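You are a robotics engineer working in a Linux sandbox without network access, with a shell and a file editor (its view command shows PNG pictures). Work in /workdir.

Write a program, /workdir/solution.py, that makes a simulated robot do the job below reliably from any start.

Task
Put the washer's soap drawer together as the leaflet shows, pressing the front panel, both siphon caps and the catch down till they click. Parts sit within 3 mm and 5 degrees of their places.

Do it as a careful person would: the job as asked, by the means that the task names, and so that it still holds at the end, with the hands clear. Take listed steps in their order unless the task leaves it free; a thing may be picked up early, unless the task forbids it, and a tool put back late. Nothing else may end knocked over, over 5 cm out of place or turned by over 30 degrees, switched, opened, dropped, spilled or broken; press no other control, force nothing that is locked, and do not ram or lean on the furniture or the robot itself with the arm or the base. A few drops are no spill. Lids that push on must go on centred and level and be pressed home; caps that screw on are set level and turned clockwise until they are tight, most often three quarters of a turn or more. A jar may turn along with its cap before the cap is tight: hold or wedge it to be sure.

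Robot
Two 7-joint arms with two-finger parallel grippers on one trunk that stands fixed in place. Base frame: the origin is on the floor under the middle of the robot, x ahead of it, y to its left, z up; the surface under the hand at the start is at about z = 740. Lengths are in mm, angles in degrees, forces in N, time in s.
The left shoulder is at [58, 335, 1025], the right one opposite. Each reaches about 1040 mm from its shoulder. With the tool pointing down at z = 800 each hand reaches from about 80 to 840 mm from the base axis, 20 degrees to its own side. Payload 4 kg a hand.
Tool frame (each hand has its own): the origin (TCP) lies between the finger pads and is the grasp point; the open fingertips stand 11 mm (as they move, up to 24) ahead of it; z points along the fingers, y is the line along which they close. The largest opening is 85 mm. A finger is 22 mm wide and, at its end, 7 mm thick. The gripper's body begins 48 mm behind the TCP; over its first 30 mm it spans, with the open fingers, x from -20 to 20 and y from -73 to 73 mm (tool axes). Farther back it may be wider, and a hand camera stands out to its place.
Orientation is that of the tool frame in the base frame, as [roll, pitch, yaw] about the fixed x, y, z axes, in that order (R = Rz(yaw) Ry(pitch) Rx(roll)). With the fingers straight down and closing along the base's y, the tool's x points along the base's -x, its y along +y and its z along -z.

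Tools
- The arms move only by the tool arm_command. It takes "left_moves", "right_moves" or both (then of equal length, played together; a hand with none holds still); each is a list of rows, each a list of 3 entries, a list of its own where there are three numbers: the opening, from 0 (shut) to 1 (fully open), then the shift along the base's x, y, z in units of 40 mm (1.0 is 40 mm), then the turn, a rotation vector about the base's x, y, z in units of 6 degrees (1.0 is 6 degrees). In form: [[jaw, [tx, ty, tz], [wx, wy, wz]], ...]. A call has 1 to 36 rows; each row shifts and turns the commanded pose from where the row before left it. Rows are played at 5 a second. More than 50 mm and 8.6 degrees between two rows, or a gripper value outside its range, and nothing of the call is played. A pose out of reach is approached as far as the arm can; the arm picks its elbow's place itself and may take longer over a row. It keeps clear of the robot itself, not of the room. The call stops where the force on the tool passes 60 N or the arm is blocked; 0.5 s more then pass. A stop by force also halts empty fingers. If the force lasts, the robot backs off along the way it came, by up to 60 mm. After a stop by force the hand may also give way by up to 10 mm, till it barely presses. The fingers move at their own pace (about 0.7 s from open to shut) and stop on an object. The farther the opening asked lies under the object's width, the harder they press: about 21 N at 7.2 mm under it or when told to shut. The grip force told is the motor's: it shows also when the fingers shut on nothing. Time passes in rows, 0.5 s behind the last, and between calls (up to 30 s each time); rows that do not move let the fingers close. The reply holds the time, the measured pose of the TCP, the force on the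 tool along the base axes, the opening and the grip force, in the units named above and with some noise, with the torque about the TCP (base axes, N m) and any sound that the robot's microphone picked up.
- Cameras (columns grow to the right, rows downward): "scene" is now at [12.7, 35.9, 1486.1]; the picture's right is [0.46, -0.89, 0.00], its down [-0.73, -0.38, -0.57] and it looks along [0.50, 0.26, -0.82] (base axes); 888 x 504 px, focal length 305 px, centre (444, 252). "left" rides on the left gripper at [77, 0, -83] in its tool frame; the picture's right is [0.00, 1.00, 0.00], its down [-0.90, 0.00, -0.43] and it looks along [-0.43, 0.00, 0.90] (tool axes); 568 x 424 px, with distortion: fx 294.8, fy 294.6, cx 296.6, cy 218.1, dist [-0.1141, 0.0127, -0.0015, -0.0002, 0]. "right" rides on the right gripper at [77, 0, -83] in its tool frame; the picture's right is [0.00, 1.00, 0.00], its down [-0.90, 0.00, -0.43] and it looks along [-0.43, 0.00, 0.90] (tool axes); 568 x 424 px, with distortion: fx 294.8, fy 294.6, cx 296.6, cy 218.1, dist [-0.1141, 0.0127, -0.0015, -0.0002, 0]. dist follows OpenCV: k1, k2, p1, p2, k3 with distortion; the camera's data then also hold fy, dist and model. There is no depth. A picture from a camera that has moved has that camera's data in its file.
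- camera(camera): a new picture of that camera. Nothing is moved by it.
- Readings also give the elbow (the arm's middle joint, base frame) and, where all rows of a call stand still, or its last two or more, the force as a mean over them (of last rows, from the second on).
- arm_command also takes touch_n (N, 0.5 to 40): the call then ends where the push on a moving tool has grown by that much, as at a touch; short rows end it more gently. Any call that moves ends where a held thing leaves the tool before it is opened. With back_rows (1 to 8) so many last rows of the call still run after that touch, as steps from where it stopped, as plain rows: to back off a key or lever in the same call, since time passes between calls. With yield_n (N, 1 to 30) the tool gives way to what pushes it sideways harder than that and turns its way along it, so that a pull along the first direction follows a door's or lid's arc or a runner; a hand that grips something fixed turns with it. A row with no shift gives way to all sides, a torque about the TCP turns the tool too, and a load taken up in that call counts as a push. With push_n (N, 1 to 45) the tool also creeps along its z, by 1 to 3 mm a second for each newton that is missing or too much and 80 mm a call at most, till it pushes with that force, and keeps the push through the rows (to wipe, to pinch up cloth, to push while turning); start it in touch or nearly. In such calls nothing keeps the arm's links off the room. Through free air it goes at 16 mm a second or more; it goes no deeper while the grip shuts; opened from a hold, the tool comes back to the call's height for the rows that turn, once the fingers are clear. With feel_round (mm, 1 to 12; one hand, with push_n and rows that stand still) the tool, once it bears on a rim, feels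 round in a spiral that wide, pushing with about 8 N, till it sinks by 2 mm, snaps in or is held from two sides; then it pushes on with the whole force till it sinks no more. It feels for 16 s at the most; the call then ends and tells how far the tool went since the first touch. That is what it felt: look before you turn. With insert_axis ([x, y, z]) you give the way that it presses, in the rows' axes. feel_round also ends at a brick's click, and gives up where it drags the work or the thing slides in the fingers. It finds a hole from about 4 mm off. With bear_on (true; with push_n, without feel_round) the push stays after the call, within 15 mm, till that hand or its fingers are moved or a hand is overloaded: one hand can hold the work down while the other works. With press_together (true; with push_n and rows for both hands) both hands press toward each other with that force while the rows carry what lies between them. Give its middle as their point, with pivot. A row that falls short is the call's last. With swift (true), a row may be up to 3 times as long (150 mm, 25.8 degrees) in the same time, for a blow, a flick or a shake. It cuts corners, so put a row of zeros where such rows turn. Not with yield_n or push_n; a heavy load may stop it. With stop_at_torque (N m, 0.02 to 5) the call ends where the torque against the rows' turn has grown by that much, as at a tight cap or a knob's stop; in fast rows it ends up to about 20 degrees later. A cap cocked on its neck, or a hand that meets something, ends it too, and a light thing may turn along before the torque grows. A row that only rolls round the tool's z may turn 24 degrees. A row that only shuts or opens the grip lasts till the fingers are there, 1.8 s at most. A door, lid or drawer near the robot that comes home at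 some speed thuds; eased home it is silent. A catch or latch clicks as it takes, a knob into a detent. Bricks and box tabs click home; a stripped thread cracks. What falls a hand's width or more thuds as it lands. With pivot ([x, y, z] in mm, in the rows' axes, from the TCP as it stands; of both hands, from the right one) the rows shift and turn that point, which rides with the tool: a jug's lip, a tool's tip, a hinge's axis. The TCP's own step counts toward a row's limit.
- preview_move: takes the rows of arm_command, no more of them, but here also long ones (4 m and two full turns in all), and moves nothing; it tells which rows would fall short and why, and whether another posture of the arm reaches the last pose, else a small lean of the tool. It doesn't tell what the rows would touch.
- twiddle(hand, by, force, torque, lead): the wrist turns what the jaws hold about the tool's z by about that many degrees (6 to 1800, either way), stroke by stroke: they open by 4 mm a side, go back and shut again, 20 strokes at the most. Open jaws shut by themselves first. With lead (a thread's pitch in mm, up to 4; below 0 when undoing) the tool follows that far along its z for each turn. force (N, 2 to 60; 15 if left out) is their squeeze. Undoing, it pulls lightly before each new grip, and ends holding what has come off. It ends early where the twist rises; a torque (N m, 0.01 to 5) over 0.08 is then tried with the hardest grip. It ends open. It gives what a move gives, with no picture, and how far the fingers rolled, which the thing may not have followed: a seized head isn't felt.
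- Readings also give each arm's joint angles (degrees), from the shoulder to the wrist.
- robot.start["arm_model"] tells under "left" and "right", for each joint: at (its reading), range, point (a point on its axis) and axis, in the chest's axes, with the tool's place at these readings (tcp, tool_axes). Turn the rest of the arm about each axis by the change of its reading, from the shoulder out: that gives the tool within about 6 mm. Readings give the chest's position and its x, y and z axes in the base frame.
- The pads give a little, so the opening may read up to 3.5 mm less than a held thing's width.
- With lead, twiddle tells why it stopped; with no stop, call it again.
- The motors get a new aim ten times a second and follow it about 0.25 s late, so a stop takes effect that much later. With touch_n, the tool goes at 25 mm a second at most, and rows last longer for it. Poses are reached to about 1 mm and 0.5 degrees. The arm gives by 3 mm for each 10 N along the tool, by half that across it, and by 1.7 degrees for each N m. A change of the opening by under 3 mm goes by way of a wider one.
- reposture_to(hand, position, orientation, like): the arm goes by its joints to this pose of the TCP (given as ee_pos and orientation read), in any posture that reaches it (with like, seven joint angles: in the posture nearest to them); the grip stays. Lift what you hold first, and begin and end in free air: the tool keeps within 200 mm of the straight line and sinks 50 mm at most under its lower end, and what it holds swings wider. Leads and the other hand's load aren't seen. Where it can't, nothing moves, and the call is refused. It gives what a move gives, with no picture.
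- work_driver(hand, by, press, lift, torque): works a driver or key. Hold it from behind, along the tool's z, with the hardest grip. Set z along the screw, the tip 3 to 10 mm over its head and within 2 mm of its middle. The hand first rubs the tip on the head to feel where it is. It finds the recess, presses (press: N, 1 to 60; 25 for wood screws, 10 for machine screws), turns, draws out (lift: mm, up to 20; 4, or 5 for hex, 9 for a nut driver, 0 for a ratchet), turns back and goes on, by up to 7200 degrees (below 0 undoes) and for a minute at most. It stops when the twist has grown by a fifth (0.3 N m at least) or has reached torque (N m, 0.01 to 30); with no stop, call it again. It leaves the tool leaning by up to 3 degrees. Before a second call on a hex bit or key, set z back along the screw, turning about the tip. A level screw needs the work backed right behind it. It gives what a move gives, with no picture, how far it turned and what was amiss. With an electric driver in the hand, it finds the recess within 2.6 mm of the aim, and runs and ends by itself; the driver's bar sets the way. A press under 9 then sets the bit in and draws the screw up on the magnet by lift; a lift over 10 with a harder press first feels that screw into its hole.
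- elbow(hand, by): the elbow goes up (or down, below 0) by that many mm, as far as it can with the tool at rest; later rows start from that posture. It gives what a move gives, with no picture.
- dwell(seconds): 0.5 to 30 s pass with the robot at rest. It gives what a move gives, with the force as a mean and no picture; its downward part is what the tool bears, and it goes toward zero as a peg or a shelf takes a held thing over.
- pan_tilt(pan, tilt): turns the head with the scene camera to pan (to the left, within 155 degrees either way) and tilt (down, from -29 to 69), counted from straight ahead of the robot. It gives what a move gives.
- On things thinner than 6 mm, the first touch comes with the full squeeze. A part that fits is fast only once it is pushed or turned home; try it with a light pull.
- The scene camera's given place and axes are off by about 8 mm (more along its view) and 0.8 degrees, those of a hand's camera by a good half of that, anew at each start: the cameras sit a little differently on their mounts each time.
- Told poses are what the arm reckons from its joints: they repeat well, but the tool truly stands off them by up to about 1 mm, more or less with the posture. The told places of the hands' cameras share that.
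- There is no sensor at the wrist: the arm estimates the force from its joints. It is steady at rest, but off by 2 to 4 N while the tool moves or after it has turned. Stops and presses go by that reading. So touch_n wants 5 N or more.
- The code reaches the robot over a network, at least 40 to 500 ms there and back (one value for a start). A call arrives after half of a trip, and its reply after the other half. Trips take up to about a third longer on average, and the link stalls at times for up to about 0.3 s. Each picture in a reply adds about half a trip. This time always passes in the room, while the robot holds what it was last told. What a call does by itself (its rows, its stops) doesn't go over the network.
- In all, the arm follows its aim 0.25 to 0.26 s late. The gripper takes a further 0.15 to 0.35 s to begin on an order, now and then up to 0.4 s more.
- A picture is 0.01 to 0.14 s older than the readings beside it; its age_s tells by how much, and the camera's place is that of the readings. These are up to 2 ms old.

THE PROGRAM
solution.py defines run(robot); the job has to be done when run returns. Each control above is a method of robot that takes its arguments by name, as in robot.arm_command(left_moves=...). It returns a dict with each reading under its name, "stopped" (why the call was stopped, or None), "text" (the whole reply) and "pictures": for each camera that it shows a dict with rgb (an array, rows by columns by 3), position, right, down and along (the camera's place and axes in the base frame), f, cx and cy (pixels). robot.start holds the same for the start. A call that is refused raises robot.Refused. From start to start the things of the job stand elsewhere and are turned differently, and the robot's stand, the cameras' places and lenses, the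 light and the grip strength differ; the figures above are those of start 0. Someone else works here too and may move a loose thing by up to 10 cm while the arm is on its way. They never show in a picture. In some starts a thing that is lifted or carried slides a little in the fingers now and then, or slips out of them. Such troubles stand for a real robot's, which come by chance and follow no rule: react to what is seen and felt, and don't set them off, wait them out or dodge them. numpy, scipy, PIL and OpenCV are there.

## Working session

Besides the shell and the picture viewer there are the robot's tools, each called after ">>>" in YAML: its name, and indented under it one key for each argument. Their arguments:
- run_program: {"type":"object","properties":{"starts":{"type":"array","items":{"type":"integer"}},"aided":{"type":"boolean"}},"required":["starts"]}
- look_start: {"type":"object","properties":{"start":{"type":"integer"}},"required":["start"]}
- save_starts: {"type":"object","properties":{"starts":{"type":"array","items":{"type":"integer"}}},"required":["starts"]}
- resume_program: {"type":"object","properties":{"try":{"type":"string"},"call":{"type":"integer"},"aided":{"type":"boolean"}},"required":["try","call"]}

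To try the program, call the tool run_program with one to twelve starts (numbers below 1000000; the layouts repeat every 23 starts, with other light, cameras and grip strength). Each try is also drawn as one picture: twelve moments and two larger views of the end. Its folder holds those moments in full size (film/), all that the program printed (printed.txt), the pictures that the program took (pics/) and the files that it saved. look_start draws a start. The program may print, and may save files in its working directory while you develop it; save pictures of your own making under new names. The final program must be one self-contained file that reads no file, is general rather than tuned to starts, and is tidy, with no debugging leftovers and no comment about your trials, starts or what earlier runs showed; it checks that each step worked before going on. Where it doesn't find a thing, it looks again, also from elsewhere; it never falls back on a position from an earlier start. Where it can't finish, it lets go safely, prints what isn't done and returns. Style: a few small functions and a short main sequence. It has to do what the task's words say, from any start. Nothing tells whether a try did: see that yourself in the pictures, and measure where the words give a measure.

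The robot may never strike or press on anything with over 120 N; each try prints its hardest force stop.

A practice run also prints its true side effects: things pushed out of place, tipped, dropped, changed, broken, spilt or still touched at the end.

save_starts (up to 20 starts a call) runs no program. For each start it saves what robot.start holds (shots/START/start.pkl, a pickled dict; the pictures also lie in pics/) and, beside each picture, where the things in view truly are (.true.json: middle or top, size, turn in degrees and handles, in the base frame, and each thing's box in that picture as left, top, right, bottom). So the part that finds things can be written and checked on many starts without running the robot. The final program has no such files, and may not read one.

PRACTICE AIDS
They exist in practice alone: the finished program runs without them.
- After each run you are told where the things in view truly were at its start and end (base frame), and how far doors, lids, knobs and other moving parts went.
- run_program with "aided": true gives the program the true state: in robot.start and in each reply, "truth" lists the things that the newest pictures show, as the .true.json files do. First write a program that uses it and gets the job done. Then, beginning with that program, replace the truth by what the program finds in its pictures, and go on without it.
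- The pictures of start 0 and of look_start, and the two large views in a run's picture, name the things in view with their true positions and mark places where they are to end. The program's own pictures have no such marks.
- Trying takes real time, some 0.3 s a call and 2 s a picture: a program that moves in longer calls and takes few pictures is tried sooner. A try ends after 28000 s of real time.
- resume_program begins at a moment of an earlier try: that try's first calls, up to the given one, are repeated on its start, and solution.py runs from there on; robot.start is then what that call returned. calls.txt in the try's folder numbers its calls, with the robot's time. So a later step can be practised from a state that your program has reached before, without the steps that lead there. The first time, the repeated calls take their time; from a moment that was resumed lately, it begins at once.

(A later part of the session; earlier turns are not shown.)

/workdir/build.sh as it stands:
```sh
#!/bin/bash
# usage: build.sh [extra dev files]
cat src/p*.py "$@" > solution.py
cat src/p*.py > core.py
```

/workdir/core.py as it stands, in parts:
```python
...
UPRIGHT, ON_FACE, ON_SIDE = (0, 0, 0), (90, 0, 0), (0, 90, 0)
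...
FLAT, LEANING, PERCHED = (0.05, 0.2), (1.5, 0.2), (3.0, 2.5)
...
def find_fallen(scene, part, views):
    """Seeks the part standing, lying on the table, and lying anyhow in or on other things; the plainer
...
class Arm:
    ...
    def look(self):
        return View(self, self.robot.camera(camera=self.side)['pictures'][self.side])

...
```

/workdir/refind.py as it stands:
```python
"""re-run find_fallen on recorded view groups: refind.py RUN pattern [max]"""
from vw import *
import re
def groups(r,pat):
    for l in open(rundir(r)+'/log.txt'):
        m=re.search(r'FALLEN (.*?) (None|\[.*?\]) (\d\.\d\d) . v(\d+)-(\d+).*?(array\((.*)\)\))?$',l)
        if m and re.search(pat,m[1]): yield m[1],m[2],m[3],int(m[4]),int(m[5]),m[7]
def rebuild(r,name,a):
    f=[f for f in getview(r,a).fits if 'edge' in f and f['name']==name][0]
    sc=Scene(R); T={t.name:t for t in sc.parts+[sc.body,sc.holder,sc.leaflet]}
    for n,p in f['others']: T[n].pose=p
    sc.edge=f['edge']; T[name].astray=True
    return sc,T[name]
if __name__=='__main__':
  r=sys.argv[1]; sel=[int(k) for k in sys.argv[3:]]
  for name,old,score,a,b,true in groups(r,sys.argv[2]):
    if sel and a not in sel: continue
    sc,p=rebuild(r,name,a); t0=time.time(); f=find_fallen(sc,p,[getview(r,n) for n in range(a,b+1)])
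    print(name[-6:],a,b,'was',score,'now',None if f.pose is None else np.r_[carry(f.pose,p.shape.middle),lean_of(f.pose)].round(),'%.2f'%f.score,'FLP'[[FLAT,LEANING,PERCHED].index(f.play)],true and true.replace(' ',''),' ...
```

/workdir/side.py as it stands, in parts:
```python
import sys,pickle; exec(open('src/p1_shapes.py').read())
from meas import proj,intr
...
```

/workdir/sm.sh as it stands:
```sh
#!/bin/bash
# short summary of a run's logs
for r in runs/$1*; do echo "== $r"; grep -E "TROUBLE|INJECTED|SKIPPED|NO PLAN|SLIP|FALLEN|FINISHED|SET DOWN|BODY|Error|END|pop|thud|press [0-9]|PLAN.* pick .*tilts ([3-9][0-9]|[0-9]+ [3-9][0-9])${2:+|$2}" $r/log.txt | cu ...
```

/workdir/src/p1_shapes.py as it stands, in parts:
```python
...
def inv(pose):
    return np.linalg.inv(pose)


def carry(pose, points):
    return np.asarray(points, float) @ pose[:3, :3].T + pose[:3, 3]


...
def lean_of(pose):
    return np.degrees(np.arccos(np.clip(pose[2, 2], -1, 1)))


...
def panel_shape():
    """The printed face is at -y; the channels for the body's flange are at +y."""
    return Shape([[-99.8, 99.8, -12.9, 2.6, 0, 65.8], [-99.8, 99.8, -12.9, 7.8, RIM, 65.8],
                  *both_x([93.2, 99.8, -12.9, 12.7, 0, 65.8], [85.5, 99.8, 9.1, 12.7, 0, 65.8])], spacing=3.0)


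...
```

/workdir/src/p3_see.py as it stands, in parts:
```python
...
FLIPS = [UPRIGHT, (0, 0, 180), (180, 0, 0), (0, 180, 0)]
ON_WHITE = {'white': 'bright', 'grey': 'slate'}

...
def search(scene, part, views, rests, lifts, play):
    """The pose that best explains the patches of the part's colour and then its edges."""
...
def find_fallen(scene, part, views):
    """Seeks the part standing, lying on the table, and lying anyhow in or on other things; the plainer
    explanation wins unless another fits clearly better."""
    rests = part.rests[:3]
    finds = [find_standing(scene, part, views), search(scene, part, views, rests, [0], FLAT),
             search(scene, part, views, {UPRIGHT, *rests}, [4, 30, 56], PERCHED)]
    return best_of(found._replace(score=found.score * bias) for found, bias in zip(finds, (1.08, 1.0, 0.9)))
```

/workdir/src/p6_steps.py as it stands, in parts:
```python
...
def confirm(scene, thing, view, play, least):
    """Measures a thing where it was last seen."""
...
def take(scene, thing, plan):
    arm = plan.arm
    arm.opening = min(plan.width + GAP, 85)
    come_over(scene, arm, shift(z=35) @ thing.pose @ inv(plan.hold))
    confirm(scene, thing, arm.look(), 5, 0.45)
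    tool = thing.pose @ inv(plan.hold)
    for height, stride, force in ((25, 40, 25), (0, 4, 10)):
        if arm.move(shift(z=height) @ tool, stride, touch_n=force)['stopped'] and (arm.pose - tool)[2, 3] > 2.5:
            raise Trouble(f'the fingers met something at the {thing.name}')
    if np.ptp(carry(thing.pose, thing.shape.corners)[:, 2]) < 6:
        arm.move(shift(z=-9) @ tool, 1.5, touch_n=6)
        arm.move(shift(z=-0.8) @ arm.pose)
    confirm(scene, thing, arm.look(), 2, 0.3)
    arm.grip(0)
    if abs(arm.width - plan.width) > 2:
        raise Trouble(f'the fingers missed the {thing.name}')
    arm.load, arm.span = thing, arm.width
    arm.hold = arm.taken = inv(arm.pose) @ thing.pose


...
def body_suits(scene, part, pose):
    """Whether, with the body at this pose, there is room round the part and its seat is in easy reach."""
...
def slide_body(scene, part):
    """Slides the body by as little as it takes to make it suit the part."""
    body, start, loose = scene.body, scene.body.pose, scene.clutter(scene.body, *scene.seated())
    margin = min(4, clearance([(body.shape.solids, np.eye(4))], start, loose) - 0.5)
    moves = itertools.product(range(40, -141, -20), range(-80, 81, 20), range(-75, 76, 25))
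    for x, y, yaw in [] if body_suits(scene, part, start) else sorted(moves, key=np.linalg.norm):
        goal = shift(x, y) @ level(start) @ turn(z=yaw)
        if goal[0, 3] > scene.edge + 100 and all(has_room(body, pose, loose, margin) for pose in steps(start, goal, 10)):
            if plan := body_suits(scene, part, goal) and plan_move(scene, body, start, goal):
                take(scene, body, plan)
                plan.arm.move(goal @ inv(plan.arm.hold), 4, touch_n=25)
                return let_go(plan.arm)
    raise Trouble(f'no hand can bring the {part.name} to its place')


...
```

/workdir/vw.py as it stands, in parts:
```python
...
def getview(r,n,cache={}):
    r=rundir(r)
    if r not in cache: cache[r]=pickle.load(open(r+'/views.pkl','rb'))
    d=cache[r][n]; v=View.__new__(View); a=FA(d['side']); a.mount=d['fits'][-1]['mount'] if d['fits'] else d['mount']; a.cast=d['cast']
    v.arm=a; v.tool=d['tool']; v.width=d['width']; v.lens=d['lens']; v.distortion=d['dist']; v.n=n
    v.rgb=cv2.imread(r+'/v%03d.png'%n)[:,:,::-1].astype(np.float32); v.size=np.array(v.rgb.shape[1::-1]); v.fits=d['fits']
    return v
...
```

```bash
cd /workdir && python3 - <<'E'
import re
def sub(f,a,b):
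    s=open(f).read(); assert s.count(a)==1,(f,a,s.count(a)); open(f,'w').write(s.replace(a,b))
sub('src/p1_shapes.py','''[85.5, 99.8, 9.1, 12.7, 0, 65.8])], spacing=3.0)''','''[85.5, 99.8, 9.1, 12.7, 0, 65.8])],
                 plain=[[-99.8, 99.8, -12.9, 2.6, 22, 44]], spacing=3.0)''')
sub('src/p6_steps.py','''    confirm(scene, thing, arm.look(), 2, 0.3)
''','''    confirm(scene, thing, arm.look(), 2, 0.3 if lean_of(thing.pose) < 5 else 0)
''')
sub('src/p6_steps.py','''    for x, y, yaw in [] if body_suits(scene, part, start) else sorted(moves, key=np.linalg.norm):
''','''    inside = (abs(carry(inv(start) @ part.pose, part.shape.middle)[:2]) < (84, 100)).all()
    for x, y, yaw in [] if inside or body_suits(scene, part, start) else sorted(moves, key=np.linalg.norm):
''')
sub('src/p3_see.py','''             search(scene, part, views, {UPRIGHT, *rests}, [4, 30, 56], PERCHED)]''','''             search(scene, part, views, {UPRIGHT, *rests, *SLANTS}, [4, 30, 56], PERCHED)]''')
sub('src/p3_see.py','''ON_WHITE =''','''SLANTS = [(45, 0, 0), (135, 0, 0), (0, 45, 0), (0, 90, 0)]
ON_WHITE =''')
E
./build.sh dev.py; python3 refind.py 029_start13 comb 2>&1 | cut -c1-160
```

```text
r comb 56 59 was 0.06 now [709. -35. 772.  42.] 0.23 P [709.,-36.,771.,40.] 18s
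r comb 60 62 was 0.07 now [708. -35. 769.  40.] 0.24 P [709.,-36.,771.,40.] 13s
r comb 63 65 was 0.04 now [708. -36. 771.  39.] 0.25 P [709.,-36.,771.,40.] 13s
r comb 66 68 was 0.15 now [709. -35. 772.  40.] 0.32 P [709.,-36.,771.,40.] 12s
r comb 69 76 was 0.05 now [709. -35. 771.  41.] 0.26 P [709.,-36.,771.,40.] 29s
r comb 77 79 was 0.15 now [708. -35. 773.  41.] 0.32 P [709.,-36.,771.,40.] 12s
r comb 80 82 was 0.09 now [708. -35. 771.  39.] 0.26 P [709.,-36.,771.,40.] 13s
r comb 83 85 was 0.07 now [709. -36. 770.  39.] 0.27 P [709.,-36.,771.,40.] 13s
r comb 86 93 was 0.06 now [709. -36. 771.  39.] 0.23 P [709.,-36.,771.,40.] 31s
r comb 94 96 was 0.09 now [708. -36. 770.  39.] 0.27 P [709.,-36.,771.,40.] 12s
r comb 97 99 was 0.05 now [708. -36. 771.  40.] 0.29 P [709.,-36.,771.,40.] 12s
r comb 100 102 was 0.11 now [709. -36. 770.  39.] 0.29 P [709.,-36.,771.,40.] 14s
r comb 103 110 was 0.08 now [709. -35. 771.  40.] 0.25 P [709.,-36.,771.,40.] 28s
r comb 111 113 was 0.06 now [709. -35. 771.  39.] 0.24 P [709.,-36.,771.,40.] 18s
r comb 114 116 was 0.07 now [708. -35. 770.  40.] 0.27 P [709.,-36.,771.,40.] 17s
r comb 117 119 was 0.05 now [709. -36. 771.  39.] 0.29 P [709.,-36.,771.,40.] 16s
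r comb 120 127 was 0.06 now [709. -35. 770.  40.] 0.25 P [709.,-36.,771.,40.] 32s
r comb 128 130 was 0.25 now [709. -36. 771.  39.] 0.28 P [709.,-36.,771.,40.] 15s
r comb 131 133 was 0.06 now [709. -36. 770.  39.] 0.29 P [709.,-36.,771.,40.] 16s
r comb 134 136 was 0.06 now [709. -36. 771.  39.] 0.27 P [709.,-36.,771.,40.] 15s
```

```bash
cd /workdir && grep -n "SLANTS\|inside =\|lean_of(thing.pose) < 5\|22, 44" src/*.py | cut -c1-170 && ls runs | tail -12 && nproc
```

```text
src/p1_shapes.py:183:                 plain=[[-99.8, 99.8, -12.9, 2.6, 22, 44]], spacing=3.0)
src/p3_see.py:213:SLANTS = [(45, 0, 0), (135, 0, 0), (0, 45, 0), (0, 90, 0)]
src/p3_see.py:365:             search(scene, part, views, {UPRIGHT, *rests, *SLANTS}, [4, 30, 56], PERCHED)]
src/p6_steps.py:187:    confirm(scene, thing, arm.look(), 2, 0.3 if lean_of(thing.pose) < 5 else 0)
src/p6_steps.py:249:    inside = (abs(carry(inv(start) @ part.pose, part.shape.middle)[:2]) < (84, 100)).all()
028_start101
028_start92
028_start93
028_start96
028_start97
028_start98
029_start0
029_start13
029_start16
029_start4
029_start5
029_start9
2
```

```bash
cd /workdir && cat > t31.py <<'E'
"""re-run the fallen finder on the first two close-up groups of each part of the given runs"""
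from refind import *
for r in sys.argv[1:]:
    seen=Counter()
    for name,old,score,a,b,true in groups(r,''):
        if b-a!=2 or seen[name]>=2 or not true: continue
        seen[name]+=1
        sc,p=rebuild(r,name,a); f=find_fallen(sc,p,[getview(r,n) for n in range(a,b+1)])
        q=np.array(eval(true)); m=None if f.pose is None else np.r_[carry(f.pose,p.shape.middle),lean_of(f.pose)]
        ok=m is not None and abs(m[:3]-q[:3]).max()<4 and abs(m[3]-q[3])<10
        print(r[-8:],name[-6:],a,score,'%.2f'%f.score,'FLP'[[FLAT,LEANING,PERCHED].index(f.play)],'ok' if ok else 'WRONG %s %s'%(None if m is None else m.round(),q),flush=True)
E
timeout 560 python3 t31.py 029_start0 029_start4 029_start5 029_start9 029_start13 029_start16 2>&1 | cut -c1-140
```

```text
9_start0 on cap 26 0.86 0.86 F ok
9_start0 on cap 35 0.87 0.87 F ok
9_start4 grille 52 0.94 0.94 F ok
9_start4  sieve 86 0.69 0.69 F ok
9_start4  catch 104 0.00 0.00 F WRONG None [459. 268.  11. 180.]
9_start4  catch 107 0.00 0.00 F WRONG None [459. 268.  11. 180.]
9_start5  panel 18 0.64 0.62 P ok
9_start5 on cap 47 0.80 0.80 F ok
9_start5 on cap 50 0.74 0.74 F ok
9_start5 d gate 147 0.25 0.26 P ok
9_start5 d gate 150 0.15 0.18 P ok
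9_start9 on cap 26 0.94 0.94 F ok
9_start9 grille 54 0.83 0.83 F ok
9_start9  sieve 95 0.69 0.69 F ok
9_start9  sieve 109 0.37 0.37 P ok
_start13 r comb 60 0.07 0.24 P ok
_start13 r comb 63 0.04 0.25 P ok
_start16  panel 17 0.80 0.67 P ok
_start16  panel 30 0.77 0.64 P ok
```

```bash
cd /workdir && ./build.sh dev.py && timeout 500 python3 dry.py 2>&1 | grep -cE "TROUBLE|!reach"
```

```text
0
```

>>> run_program:
  starts: [102,104,105,107,108,109]

```text
start 102: the program ran to its end; ended at 497 s after 250 calls; force stops 0; side effects: none; picture: runs/030_start102/film.png
truly, at the start (base frame, mm): soap drawer body middle [678.0, 18.0, 771.0], turned 15.0 degrees; blue grille middle [507.0, 75.0, 753.0], turned -171.0 degrees; yellow grille middle [599.0, -380.0, 753.0], turned 79.0 degrees; tablet sieve middle [524.0, -257.0, 762.0], turned -18.0 degrees; liquid gate middle [799.0, -255.0, 781.0], turned -78.0 degrees; powder comb middle [839.0, -247.0, 781.0], turned -78.0 degrees; blue siphon cap middle [681.0, 179.0, 758.0], turned -110.0 degrees; yellow siphon cap middle [605.0, -162.0, 758.0], turned -119.0 degrees; release catch middle [544.0, 184.0, 751.0], turned -156.0 degrees; drawer front panel middle [611.0, 333.0, 773.0], turned 37.0 degrees; small pine holder middle [819.0, -251.0, 753.0], turned 12.0 degrees
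truly, at the end (base frame, mm): soap drawer body middle [682.0, 20.0, 771.0], turned 15.0 degrees; blue grille middle [693.0, -17.0, 801.0], turned 15.0 degrees; yellow grille middle [722.0, 84.0, 801.0], turned 15.0 degrees; tablet sieve middle [748.0, -12.0, 796.0], turned 15.0 degrees; liquid gate middle [638.0, -23.0, 779.0], turned 15.0 degrees; powder comb middle [612.0, 69.0, 779.0], turned 15.0 degrees; release catch middle [666.0, 80.0, 797.0], turned -165.0 degrees; drawer front panel middle [710.0, -81.0, 774.0], turned 15.0 degrees

start 104: the program ran to its end; ended at 448 s after 256 calls; force stops 0; side effects: none; picture: runs/030_start104/film.png
truly, at the start (base frame, mm): soap drawer body middle [687.0, -17.0, 771.0], turned 177.0 degrees; blue grille middle [583.0, 166.0, 753.0], turned -169.0 degrees; yellow grille middle [528.0, -280.0, 753.0], turned 168.0 degrees; tablet sieve middle [526.0, -99.0, 762.0], turned -18.0 degrees; liquid gate middle [715.0, -232.0, 781.0], turned -103.0 degrees; powder comb middle [754.0, -241.0, 781.0], turned -103.0 degrees; blue siphon cap middle [704.0, 172.0, 758.0], turned -86.0 degrees; yellow siphon cap middle [659.0, -191.0, 758.0], turned -109.0 degrees; release catch middle [475.0, 75.0, 751.0], turned 4.0 degrees; drawer front panel middle [601.0, 313.0, 773.0], turned 163.0 degrees; small pine holder middle [734.0, -236.0, 753.0], turned -13.0 degrees
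truly, at the end (base frame, mm): soap drawer body middle [691.0, -17.0, 771.0], turned 177.0 degrees; blue grille middle [694.0, 20.0, 801.0], turned 177.0 degrees; yellow grille middle [634.0, -64.0, 801.0], turned 177.0 degrees; tablet sieve middle [639.0, 35.0, 796.0], turned -3.0 degrees; liquid gate middle [748.0, 10.0, 779.0], turned 177.0 degrees; powder comb middle [742.0, -85.0, 779.0], turned 176.0 degrees; blue siphon cap middle [694.0, 21.0, 767.0], turned -1.0 degrees; release catch middle [688.0, -79.0, 797.0], turned -3.0 degrees; drawer front panel middle [697.0, 88.0, 774.0], turned 177.0 degrees

start 105: the program ran to its end; ended at 426 s after 256 calls; force stops 0; side effects: none; picture: runs/030_start105/film.png
truly, at the start (base frame, mm): soap drawer body middle [650.0, 19.0, 771.0], turned -3.0 degrees; blue grille middle [651.0, 211.0, 753.0], turned -46.0 degrees; yellow grille middle [533.0, -227.0, 753.0], turned 163.0 degrees; tablet sieve middle [506.0, 38.0, 762.0], turned 1.0 degrees; liquid gate middle [825.0, -245.0, 781.0], turned -71.0 degrees; powder comb middle [863.0, -232.0, 781.0], turned -71.0 degrees; blue siphon cap middle [769.0, 192.0, 758.0], turned -87.0 degrees; yellow siphon cap middle [731.0, -178.0, 758.0], turned -124.0 degrees; release catch middle [486.0, 152.0, 751.0], turned -110.0 degrees; drawer front panel middle [645.0, 334.0, 773.0], turned 1.0 degrees
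truly, at the end (base frame, mm): soap drawer body middle [652.0, 21.0, 771.0], turned -3.0 degrees; blue grille middle [650.0, -17.0, 801.0], turned 177.0 degrees; yellow grille middle [710.0, 68.0, 801.0], turned 177.0 degrees; tablet sieve middle [704.0, -30.0, 796.0], turned -3.0 degrees; liquid gate middle [596.0, -6.0, 779.0], turned -3.0 degrees; powder comb middle [601.0, 89.0, 779.0], turned -3.0 degrees; release catch middle [655.0, 83.0, 797.0], turned 177.0 degrees; drawer front panel middle [646.0, -84.0, 774.0], turned -3.0 degrees

start 107: the program ran to its end; ended at 726 s after 330 calls; force stops 0; side effects: none; picture: runs/030_start107/film.png
truly, at the start (base frame, mm): soap drawer body middle [649.0, 0.0, 771.0], turned 89.0 degrees; blue grille middle [443.0, 65.0, 753.0], turned -175.0 degrees; yellow grille middle [448.0, -99.0, 753.0], turned 15.0 degrees; tablet sieve middle [477.0, -323.0, 762.0], turned -67.0 degrees; liquid gate middle [531.0, -193.0, 781.0], turned -93.0 degrees; powder comb middle [571.0, -195.0, 781.0], turned -93.0 degrees; blue siphon cap middle [708.0, 163.0, 758.0], turned 73.0 degrees; yellow siphon cap middle [646.0, -133.0, 758.0], turned -75.0 degrees; release catch middle [567.0, 176.0, 751.0], turned -13.0 degrees; drawer front panel middle [620.0, 300.0, 773.0], turned -12.0 degrees; small pine holder middle [551.0, -194.0, 753.0], turned -3.0 degrees
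truly, at the end (base frame, mm): soap drawer body middle [648.0, 0.0, 771.0], turned 89.0 degrees; blue grille middle [685.0, 0.0, 801.0], turned -91.0 degrees; yellow grille middle [599.0, 56.0, 801.0], turned 89.0 degrees; tablet sieve middle [697.0, 54.0, 796.0], turned -91.0 degrees; liquid gate middle [677.0, -56.0, 779.0], turned -91.0 degrees; powder comb middle [582.0, -54.0, 779.0], turned -91.0 degrees; blue siphon cap middle [686.0, 0.0, 766.0], turned 21.0 degrees; yellow siphon cap middle [599.0, 56.0, 767.0], turned 103.0 degrees; release catch middle [586.0, 1.0, 797.0], turned 89.0 degrees; drawer front panel middle [753.0, -1.0, 774.0], turned 89.0 degrees; small pine holder middle [550.0, -194.0, 753.0], turned -3.0 degrees
Looking again: the front panel slipped out of the fingers
Looking again: the fingers met something at the front panel

start 108: the program ran to its end; ended at 444 s after 255 calls; force stops 0; side effects: none; picture: runs/030_start108/film.png
truly, at the start (base frame, mm): soap drawer body middle [652.0, 47.0, 771.0], turned -6.0 degrees; blue grille middle [525.0, 297.0, 753.0], turned -72.0 degrees; yellow grille middle [626.0, -120.0, 753.0], turned 105.0 degrees; tablet sieve middle [498.0, -103.0, 762.0], turned 10.0 degrees; liquid gate middle [587.0, -234.0, 781.0], turned -102.0 degrees; powder comb middle [627.0, -242.0, 781.0], turned -102.0 degrees; blue siphon cap middle [807.0, 137.0, 758.0], turned -130.0 degrees; yellow siphon cap middle [755.0, -110.0, 758.0], turned -95.0 degrees; release catch middle [457.0, 114.0, 751.0], turned -86.0 degrees; drawer front panel middle [692.0, 351.0, 773.0], turned -112.0 degrees; small pine holder middle [607.0, -238.0, 753.0], turned -12.0 degrees
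truly, at the end (base frame, mm): soap drawer body middle [656.0, 50.0, 771.0], turned -6.0 degrees; blue grille middle [653.0, 12.0, 801.0], turned 174.0 degrees; yellow grille middle [716.0, 93.0, 801.0], turned 174.0 degrees; tablet sieve middle [706.0, -5.0, 796.0], turned -6.0 degrees; liquid gate middle [599.0, 26.0, 779.0], turned -6.0 degrees; powder comb middle [609.0, 120.0, 779.0], turned -6.0 degrees; release catch middle [663.0, 111.0, 797.0], turned 174.0 degrees; drawer front panel middle [645.0, -55.0, 774.0], turned -6.0 degrees; small pine holder middle [606.0, -238.0, 753.0], turned -12.0 degrees

start 109: the program ran to its end; ended at 520 s after 257 calls; force stops 0; side effects: none; picture: runs/030_start109/film.png
truly, at the start (base frame, mm): soap drawer body middle [606.0, 32.0, 771.0], turned 174.0 degrees; blue grille middle [418.0, 67.0, 753.0], turned -137.0 degrees; yellow grille middle [420.0, -60.0, 753.0], turned -57.0 degrees; tablet sieve middle [577.0, -217.0, 762.0], turned -133.0 degrees; liquid gate middle [704.0, -287.0, 781.0], turned -94.0 degrees; powder comb middle [744.0, -289.0, 781.0], turned -94.0 degrees; blue siphon cap middle [704.0, 198.0, 758.0], turned -93.0 degrees; yellow siphon cap middle [650.0, -106.0, 758.0], turned -110.0 degrees; release catch middle [400.0, 194.0, 751.0], turned -125.0 degrees; drawer front panel middle [568.0, 283.0, 773.0], turned 9.0 degrees; leaflet middle [847.0, 67.0, 873.0], turned -89.0 degrees
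truly, at the end (base frame, mm): soap drawer body middle [607.0, 29.0, 771.0], turned 174.0 degrees; blue grille middle [611.0, 67.0, 801.0], turned 174.0 degrees; yellow grille middle [547.0, -15.0, 801.0], turned -6.0 degrees; tablet sieve middle [557.0, 84.0, 796.0], turned 174.0 degrees; liquid gate middle [665.0, 53.0, 779.0], turned -6.0 degrees; powder comb middle [655.0, -41.0, 779.0], turned -6.0 degrees; release catch middle [600.0, -32.0, 797.0], turned 174.0 degrees; drawer front panel middle [618.0, 134.0, 774.0], turned 174.0 degrees
```

```bash
cd /workdir && ls runs/030_start107 | grep -v "^v[0-9]" ; ls *.py | tr '\n' ' '; W=190 ./sm.sh 030_start107 "fit front|TOUCH|PLAN front"
```

```text
calls.txt
film
film.png
log.txt
pics
printed.txt
solution.py
views.pkl
col.py core.py dev.py dry.py dry2.py dry3.py dry4.py dry5.py e1.py e2.py e3.py e4.py e5.py exp.py inj.py lib0.py m1.py m2.py m3.py meas.py mont.py off.py rec.py refind.py side.py solution.py t1.py t10.py t11.py t12.py t13.py t14.py t15.py t16.py t17.py t18.py t19.py t2.py t20.py t21.py t22.py t23.py t24.py t25.py t3.py t30.py t31.py t4.py t5.py t6.py t7.py t8.py t9.py vw.py == runs/030_start107
  56.6 PLAN front panel pick left w21 cost 79 tilts 0 0 [648.5 264.5 740.   93.4   0. ] cpu 2
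  71.7    fit front panel v [10] [-0.  -0.   0.   0.8  0.6 -0. ] 0.85
  75.6    fit front panel v [11] [-0.  -0.   0.1 -0.3  0.2  0. ] 0.77
  79.0    fit front panel v [12] [ 0.   0.4  0.  -0.   0.1  0.1] 0.87
  79.0    fit front panel v [12] [ 0.   0.1 -0.  -0.   0.   0.1] 0.92
  79.0    fit front panel v [12] [ 0.   0.2 -0.  -0.1  0.   0.1] 0.91
  79.0 PLAN front panel held left w17 cost 79 tilts 0 0 [648.5 264.5 740.   93.4   0. ] cpu 2
  84.2 SLIP left [638.4 285.3 904. ] from [627.7 295.8 876.5] to [650.9 273.9 903.3] w 0.0
  84.2 TROUBLE in set_down the front panel slipped out of the fingers
 103.6 FALLEN front panel [630. 259. 753.  90.] 0.91 F v13-16 cpu 15 None
 147.7 FALLEN front panel [630. 259. 753.  90.] 0.82 F v17-19 cpu 18 None
 147.7 PLAN front panel pick left w66 cost 180 tilts 28 62 [469.1 164.8 839.8 145.   90. ] cpu 1
 171.2    fit front panel v [20] [ 0.  -0.  -0.1 -0.   0.5  0.2] 0.98
 176.8    > left stopped in row 7 (left hand): TOUCH |  F [-1.3 -1.5  1.4]
 176.8 TROUBLE in pick_up the fingers met something at the front panel
 215.9 FALLEN front panel [655. 309. 753.  90.] 0.80 F v21-28 cpu 33 None
 261.3 FALLEN front panel [655. 309. 753.  90.] 0.84 F v29-31 cpu 19 None
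 261.3 PLAN front panel pick left w66 cost 180 tilts 40 50 [ 422.1 -261.3  839.8  108.6   90. ] cpu 2
 288.1    fit front panel v [32] [ 0.   0.  -0.1  0.6 -0.1  0.5] 0.98
 293.9    fit front panel v [33] [-0.   0.   0.1  0.1  1.4  0.3] 0.77
 298.0    fit front panel v [34] [ 0.1 -0.1  0.1 -0.2 -0.9  0.4] 0.76
 298.0    fit front panel v [34] [ 0.   0.2  0.   0.1  0.2 -0.3] 0.76
 298.0    fit front panel v [34] [-0.  -0.   0.   0.  -0.1  0. ] 0.75
 298.0 PLAN front panel held left w62 cost 145 tilts 40 50 [ 422.1 -261.3  839.8  108.6   90. ] cpu 2
 309.8    fit front panel v [35] [-0.4 -0.1  0.1 -0.3 -1.5  0.5] 0.78
 309.8    fit front panel v [35] [-0.  0.  0.  0.  0. -0.] 0.77
 309.8    fit front panel v [35] [-0.  0.  0.  0.  0. -0.] 0.77
 314.3    fit front panel v [36] [-0.3 -0.1  0.  -0.3 -1.5  0.6] 0.80
 314.3    fit front panel v [36] [-0.1  0.   0.1 -0.  -0.  -0. ] 0.78
 314.3    fit front panel v [36] [-0.1  0.   0.1 -0.  -0.  -0. ] 0.78
 318.0    > left stopped in row 12 (left hand): TOUCH |  F [-0.9 -0.5 -0.1]
 321.3 SET DOWN [ 422.1 -261.3  839.8  108.6   90. ]
 321.3 PLAN front panel pick right w21 cost 48 tilts 34 56 seat cpu 2
 333.4    fit front panel v [37] [-0.   0.   0.3 -0.   0.3  0.2] 0.81
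 340.7    fit front panel v [38] [ 0.  -0.  -0.2  0.1  0.1  0.1] 0.58
 344.1    fit front panel v [39] [ 0.3 -0.1 -0.2 -0.   0.3 -0.1] 0.74
 344.1    fit front panel v [39] [-0.5 -4.1 -0.3  5.  -0.4 -3. ] 0.83
 344.1    fit front panel v [39] [-0.3 -6.1 -0.5  7.2 -0.3 -1.7] 0.86
 344.1 PLAN front panel held right w17 cost 31 tilts 34 56 seat cpu 0
 348.7    fit front panel v [40] [ 0.2 -0.   0.  -0.1  0.  -0.5] 0.94
 348.7    fit front panel v [40] [-0.3 -0.6 -0.1  1.1 -0.1 -3.7] 0.98
 348.7    fit front panel v [40] [-0.3 -0.9 -0.2  1.3 -0.1 -3.8] 0.98
 350.8    fit front panel v [41] [ 0.2 -0.   0.1 -0.1  0.  -0.5] 0.94
 350.8    fit front panel v [41] [-0.3 -0.1 -0.1  0.6 -0.1 -3.8] 0.96
 350.8    fit front panel v [41] [-0.3 -0.1 -0.1  0.4 -0.1 -4. ] 0.98
 352.3    fit front panel v [42] [ 0.2 -0.   0.1 -0.1 -0.  -0.5] 0.94
 352.3    fit front panel v [42] [-0.3 -0.1 -0.1  0.6 -0.1 -3.7] 0.96
 352.3    fit front panel v [42] [-0.3 -0.3 -0.2  0.6 -0.1 -3.9] 0.98
 353.9    fit front panel v [43] [ 0.2 -0.   0.1 -0.1  0.  -0.5] 0.94
 353.9    fit front panel v [43] [-0.4 -0.3 -0.1  0.6 -0.1 -4. ] 0.99
 353.9    fit front panel v [43] [-0.3 -0.4 -0.1  0.8 -0.1 -4. ] 0.99
 385.5    > right stopped in row 14 (right hand): TOUCH |  F [-1.3  0.1 -0.2]
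 385.5   press 18 h 0.9 [-1.3  0.1 -0.2] True True
 436.8    > right stopped in row 28 (right hand): TOUCH |  F [ 1.  -0.3  2.7]
 436.8   press 18 h 1.5 [ 1.  -0.3  2.7] True True
 476.5    > left stopped in row 21 (left hand): TOUCH |  F [1.1 0.1 0.4]
 490.1    > left stopped in row 32 (left hand): TOUCH | heard: snap F [-3.  0.  1.]
 490.1   press 18 h -0.1 [-3.  0.  1.] True True
 518.5    > left stopped in row 6 (left hand): TOUCH |  F [ 0.2 -0.9  1.5]
 589.7    > right stopped in row 34 (right hand): TOUCH |  F [-1.4  0.1  2.2]
 621.9    > right stopped in row 36 (right hand): TOUCH |  F [-0.6 -0.7  0.8]
 705.2    > left stopped in row 19 (left hand): TOUCH |  F [-1.1  0.   3.2]
 705.2   press 18 h 0.7 [-1.1  0.   3.2] True True
 726.0 END cpu 156
```

View /workdir/runs/030_start107/film.png

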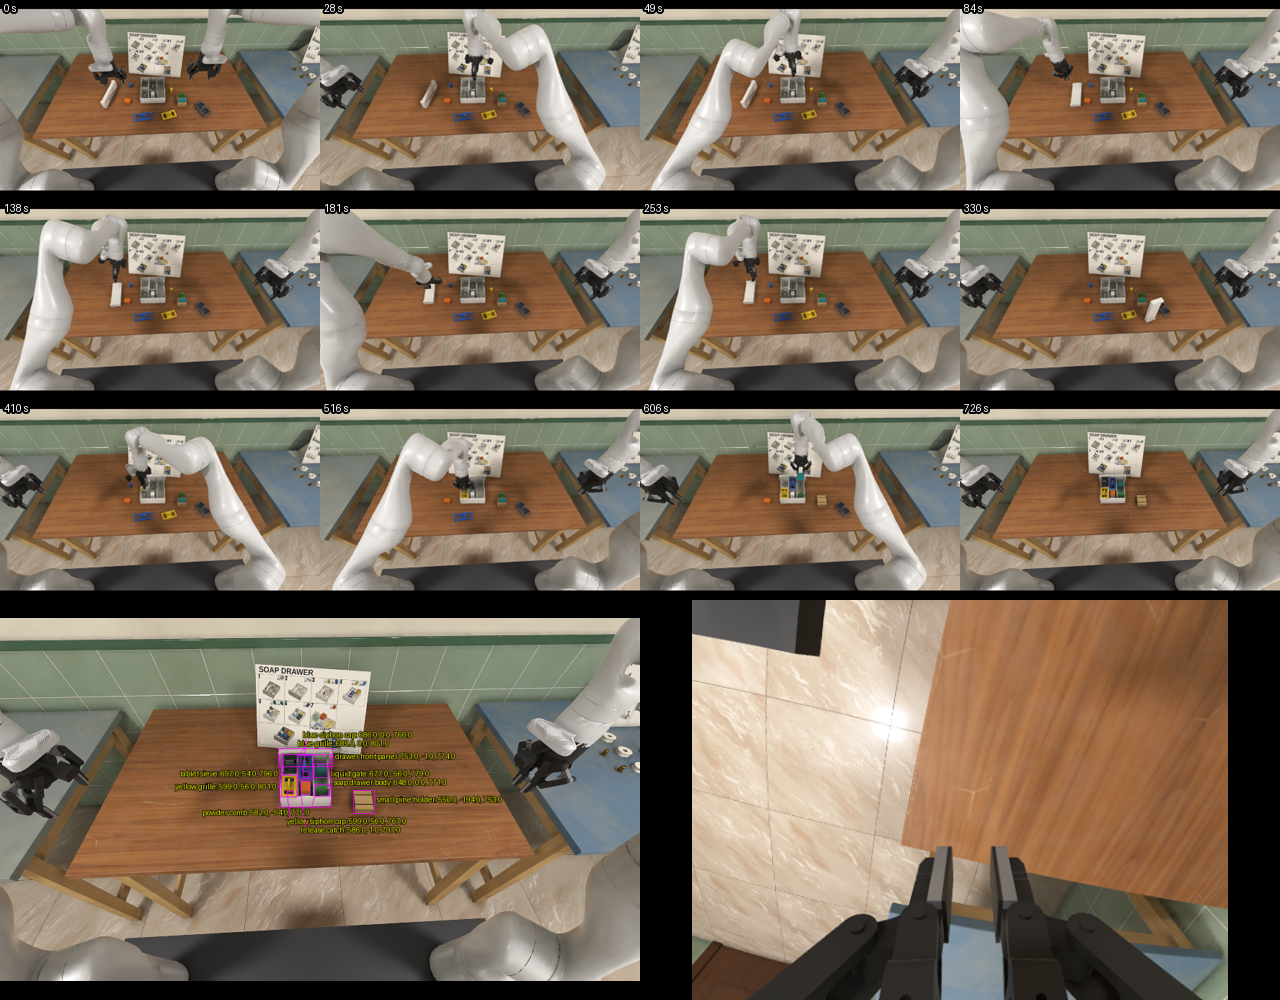

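```bash
cd /workdir && cat > chk.py <<'E'
"""stdin: one line a start: start; body x y z yaw; blue grille; yellow grille; sieve; gate; comb; catch; panel [; blue cap; yellow cap]"""
import sys, numpy as np
S=[('bgr',0,-38,801),('ygr',55,50,801),('sieve',55,-48.5,796),('gate',-55,-30,779),('comb',-55,65,779),('catch',0,62,797),('panel',0,-104.7,774),('bcap',0,-38,766),('ycap',55,50,766)]
for l in sys.stdin:
    if not l.strip(): continue
    s,b,*ps=[np.array(x.split(),float) for x in l.split(';')]
    a=np.radians(b[3]); R=np.array([[np.cos(a),-np.sin(a)],[np.sin(a),np.cos(a)]]); out=[]
    for (n,x,y,z),p in zip(S,ps):
        d=np.linalg.norm(np.r_[p[:2]-b[:2]-R@[x,y],p[2]-z]); per=360 if n=='panel' else 180
        t=0 if 'cap' in n else abs((p[3]-b[3]+per/2)%per-per/2); out.append((d,t,n))
    print(int(s[0]),len(out),'parts; worst %.1f mm (%s), %.0f deg'%(max(out)[0],max(out)[2],max(o[1] for o in out)))
E
python3 chk.py <<'E'
102; 682 20 771 15; 693 -17 801 15; 722 84 801 15; 748 -12 796 15; 638 -23 779 15; 612 69 779 15; 666 80 797 -165; 710 -81 774 15
104; 691 -17 771 177; 694 20 801 177; 634 -64 801 177; 639 35 796 -3; 748 10 779 177; 742 -85 779 176; 688 -79 797 -3; 697 88 774 177; 694 21 767 0
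105; 652 21 771 -3; 650 -17 801 177; 710 68 801 177; 704 -30 796 -3; 596 -6 779 -3; 601 89 779 -3; 655 83 797 177; 646 -84 774 -3
107; 648 0 771 89; 685 0 801 -91; 599 56 801 89; 697 54 796 -91; 677 -56 779 -91; 582 -54 779 -91; 586 1 797 89; 753 -1 774 89; 686 0 766 0; 599 56 767 0
108; 656 50 771 -6; 653 12 801 174; 716 93 801 174; 706 -5 796 -6; 599 26 779 -6; 609 120 779 -6; 663 111 797 174; 645 -55 774 -6
109; 607 29 771 174; 611 67 801 174; 547 -15 801 -6; 557 84 796 174; 665 53 779 -6; 655 -41 779 -6; 600 -32 797 174; 618 134 774 174
E
for r in runs/030*; do echo $r $(grep -E "pressed" $r/log.txt | awk '{print $NF}') "pop:" $(grep -c pop $r/log.txt) "thud:" $(grep -c thud $r/log.txt); done
```

```text
102 7 parts; worst 1.5 mm (ygr), 0 deg
104 8 parts; worst 1.4 mm (bcap), 1 deg
105 7 parts; worst 0.7 mm (panel), 0 deg
107 9 parts; worst 1.2 mm (bgr), 0 deg
108 7 parts; worst 1.1 mm (sieve), 0 deg
109 7 parts; worst 1.1 mm (sieve), 0 deg
runs/030_start102 True True True True pop: 0 thud: 0
runs/030_start104 True True True True pop: 0 thud: 0
runs/030_start105 True True True True pop: 0 thud: 0
runs/030_start107 True True True True pop: 0 thud: 0
runs/030_start108 True True True True pop: 0 thud: 0
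runs/030_start109 True True True True pop: 0 thud: 0
```

```bash
cd /workdir && python3 - <<'E'
import ast,re,collections
src=open('core.py').read(); t=ast.parse(src)
names=collections.Counter(re.findall(r'[A-Za-z_]\w*',src))
print('once:',[n.name for n in ast.walk(t) if isinstance(n,(ast.FunctionDef,ast.ClassDef)) and names[n.name]<2])
print('consts:',[n.id for n in ast.walk(t) if isinstance(n,ast.Name) and isinstance(n.ctx,ast.Store) and names[n.id]<2])
print('imports:',[a.name for n in ast.walk(t) if isinstance(n,(ast.Import,ast.ImportFrom)) for a in n.names if names[a.asname or a.name]<2])
for f in ast.walk(t):
    if isinstance(f,ast.FunctionDef):
        used={n.id for n in ast.walk(f) if isinstance(n,ast.Name) and isinstance(n.ctx,ast.Load)}
        un=[a.arg for a in f.args.args if a.arg not in used and a.arg!='self']+[n.id for n in ast.walk(f) if isinstance(n,ast.Name) and isinstance(n.ctx,ast.Store) and n.id not in used and n.id!='_']
        if un: print(f.name,un)
print('attrs:',{n.attr for n in ast.walk(t) if isinstance(n,ast.Attribute) and isinstance(n.ctx,ast.Store)}-{n.attr for n in ast.walk(t) if isinstance(n,ast.Attribute) and isinstance(n.ctx,ast.Load)})
print('long:',[(i+1,len(l)) for i,l in enumerate(src.split('\n')) if len(l)>120])
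print('biggest:',sorted([(f.end_lineno-f.lineno+1,f.name) for f in ast.walk(t) if isinstance(f,ast.FunctionDef)])[-6:])
E
```

```text
once: ['run']
consts: []
imports: []
attrs: set()
long: [(374, 127), (462, 128), (595, 129), (601, 125), (625, 129), (810, 128), (859, 121), (864, 124), (886, 125), (887, 125), (925, 122), (930, 122), (946, 121), (977, 123), (1254, 121), (1287, 123)]
biggest: [(21, 'fit'), (23, 'assemble'), (24, 'probe'), (25, 'search'), (31, 'make_parts'), (50, 'plan_move')]
```

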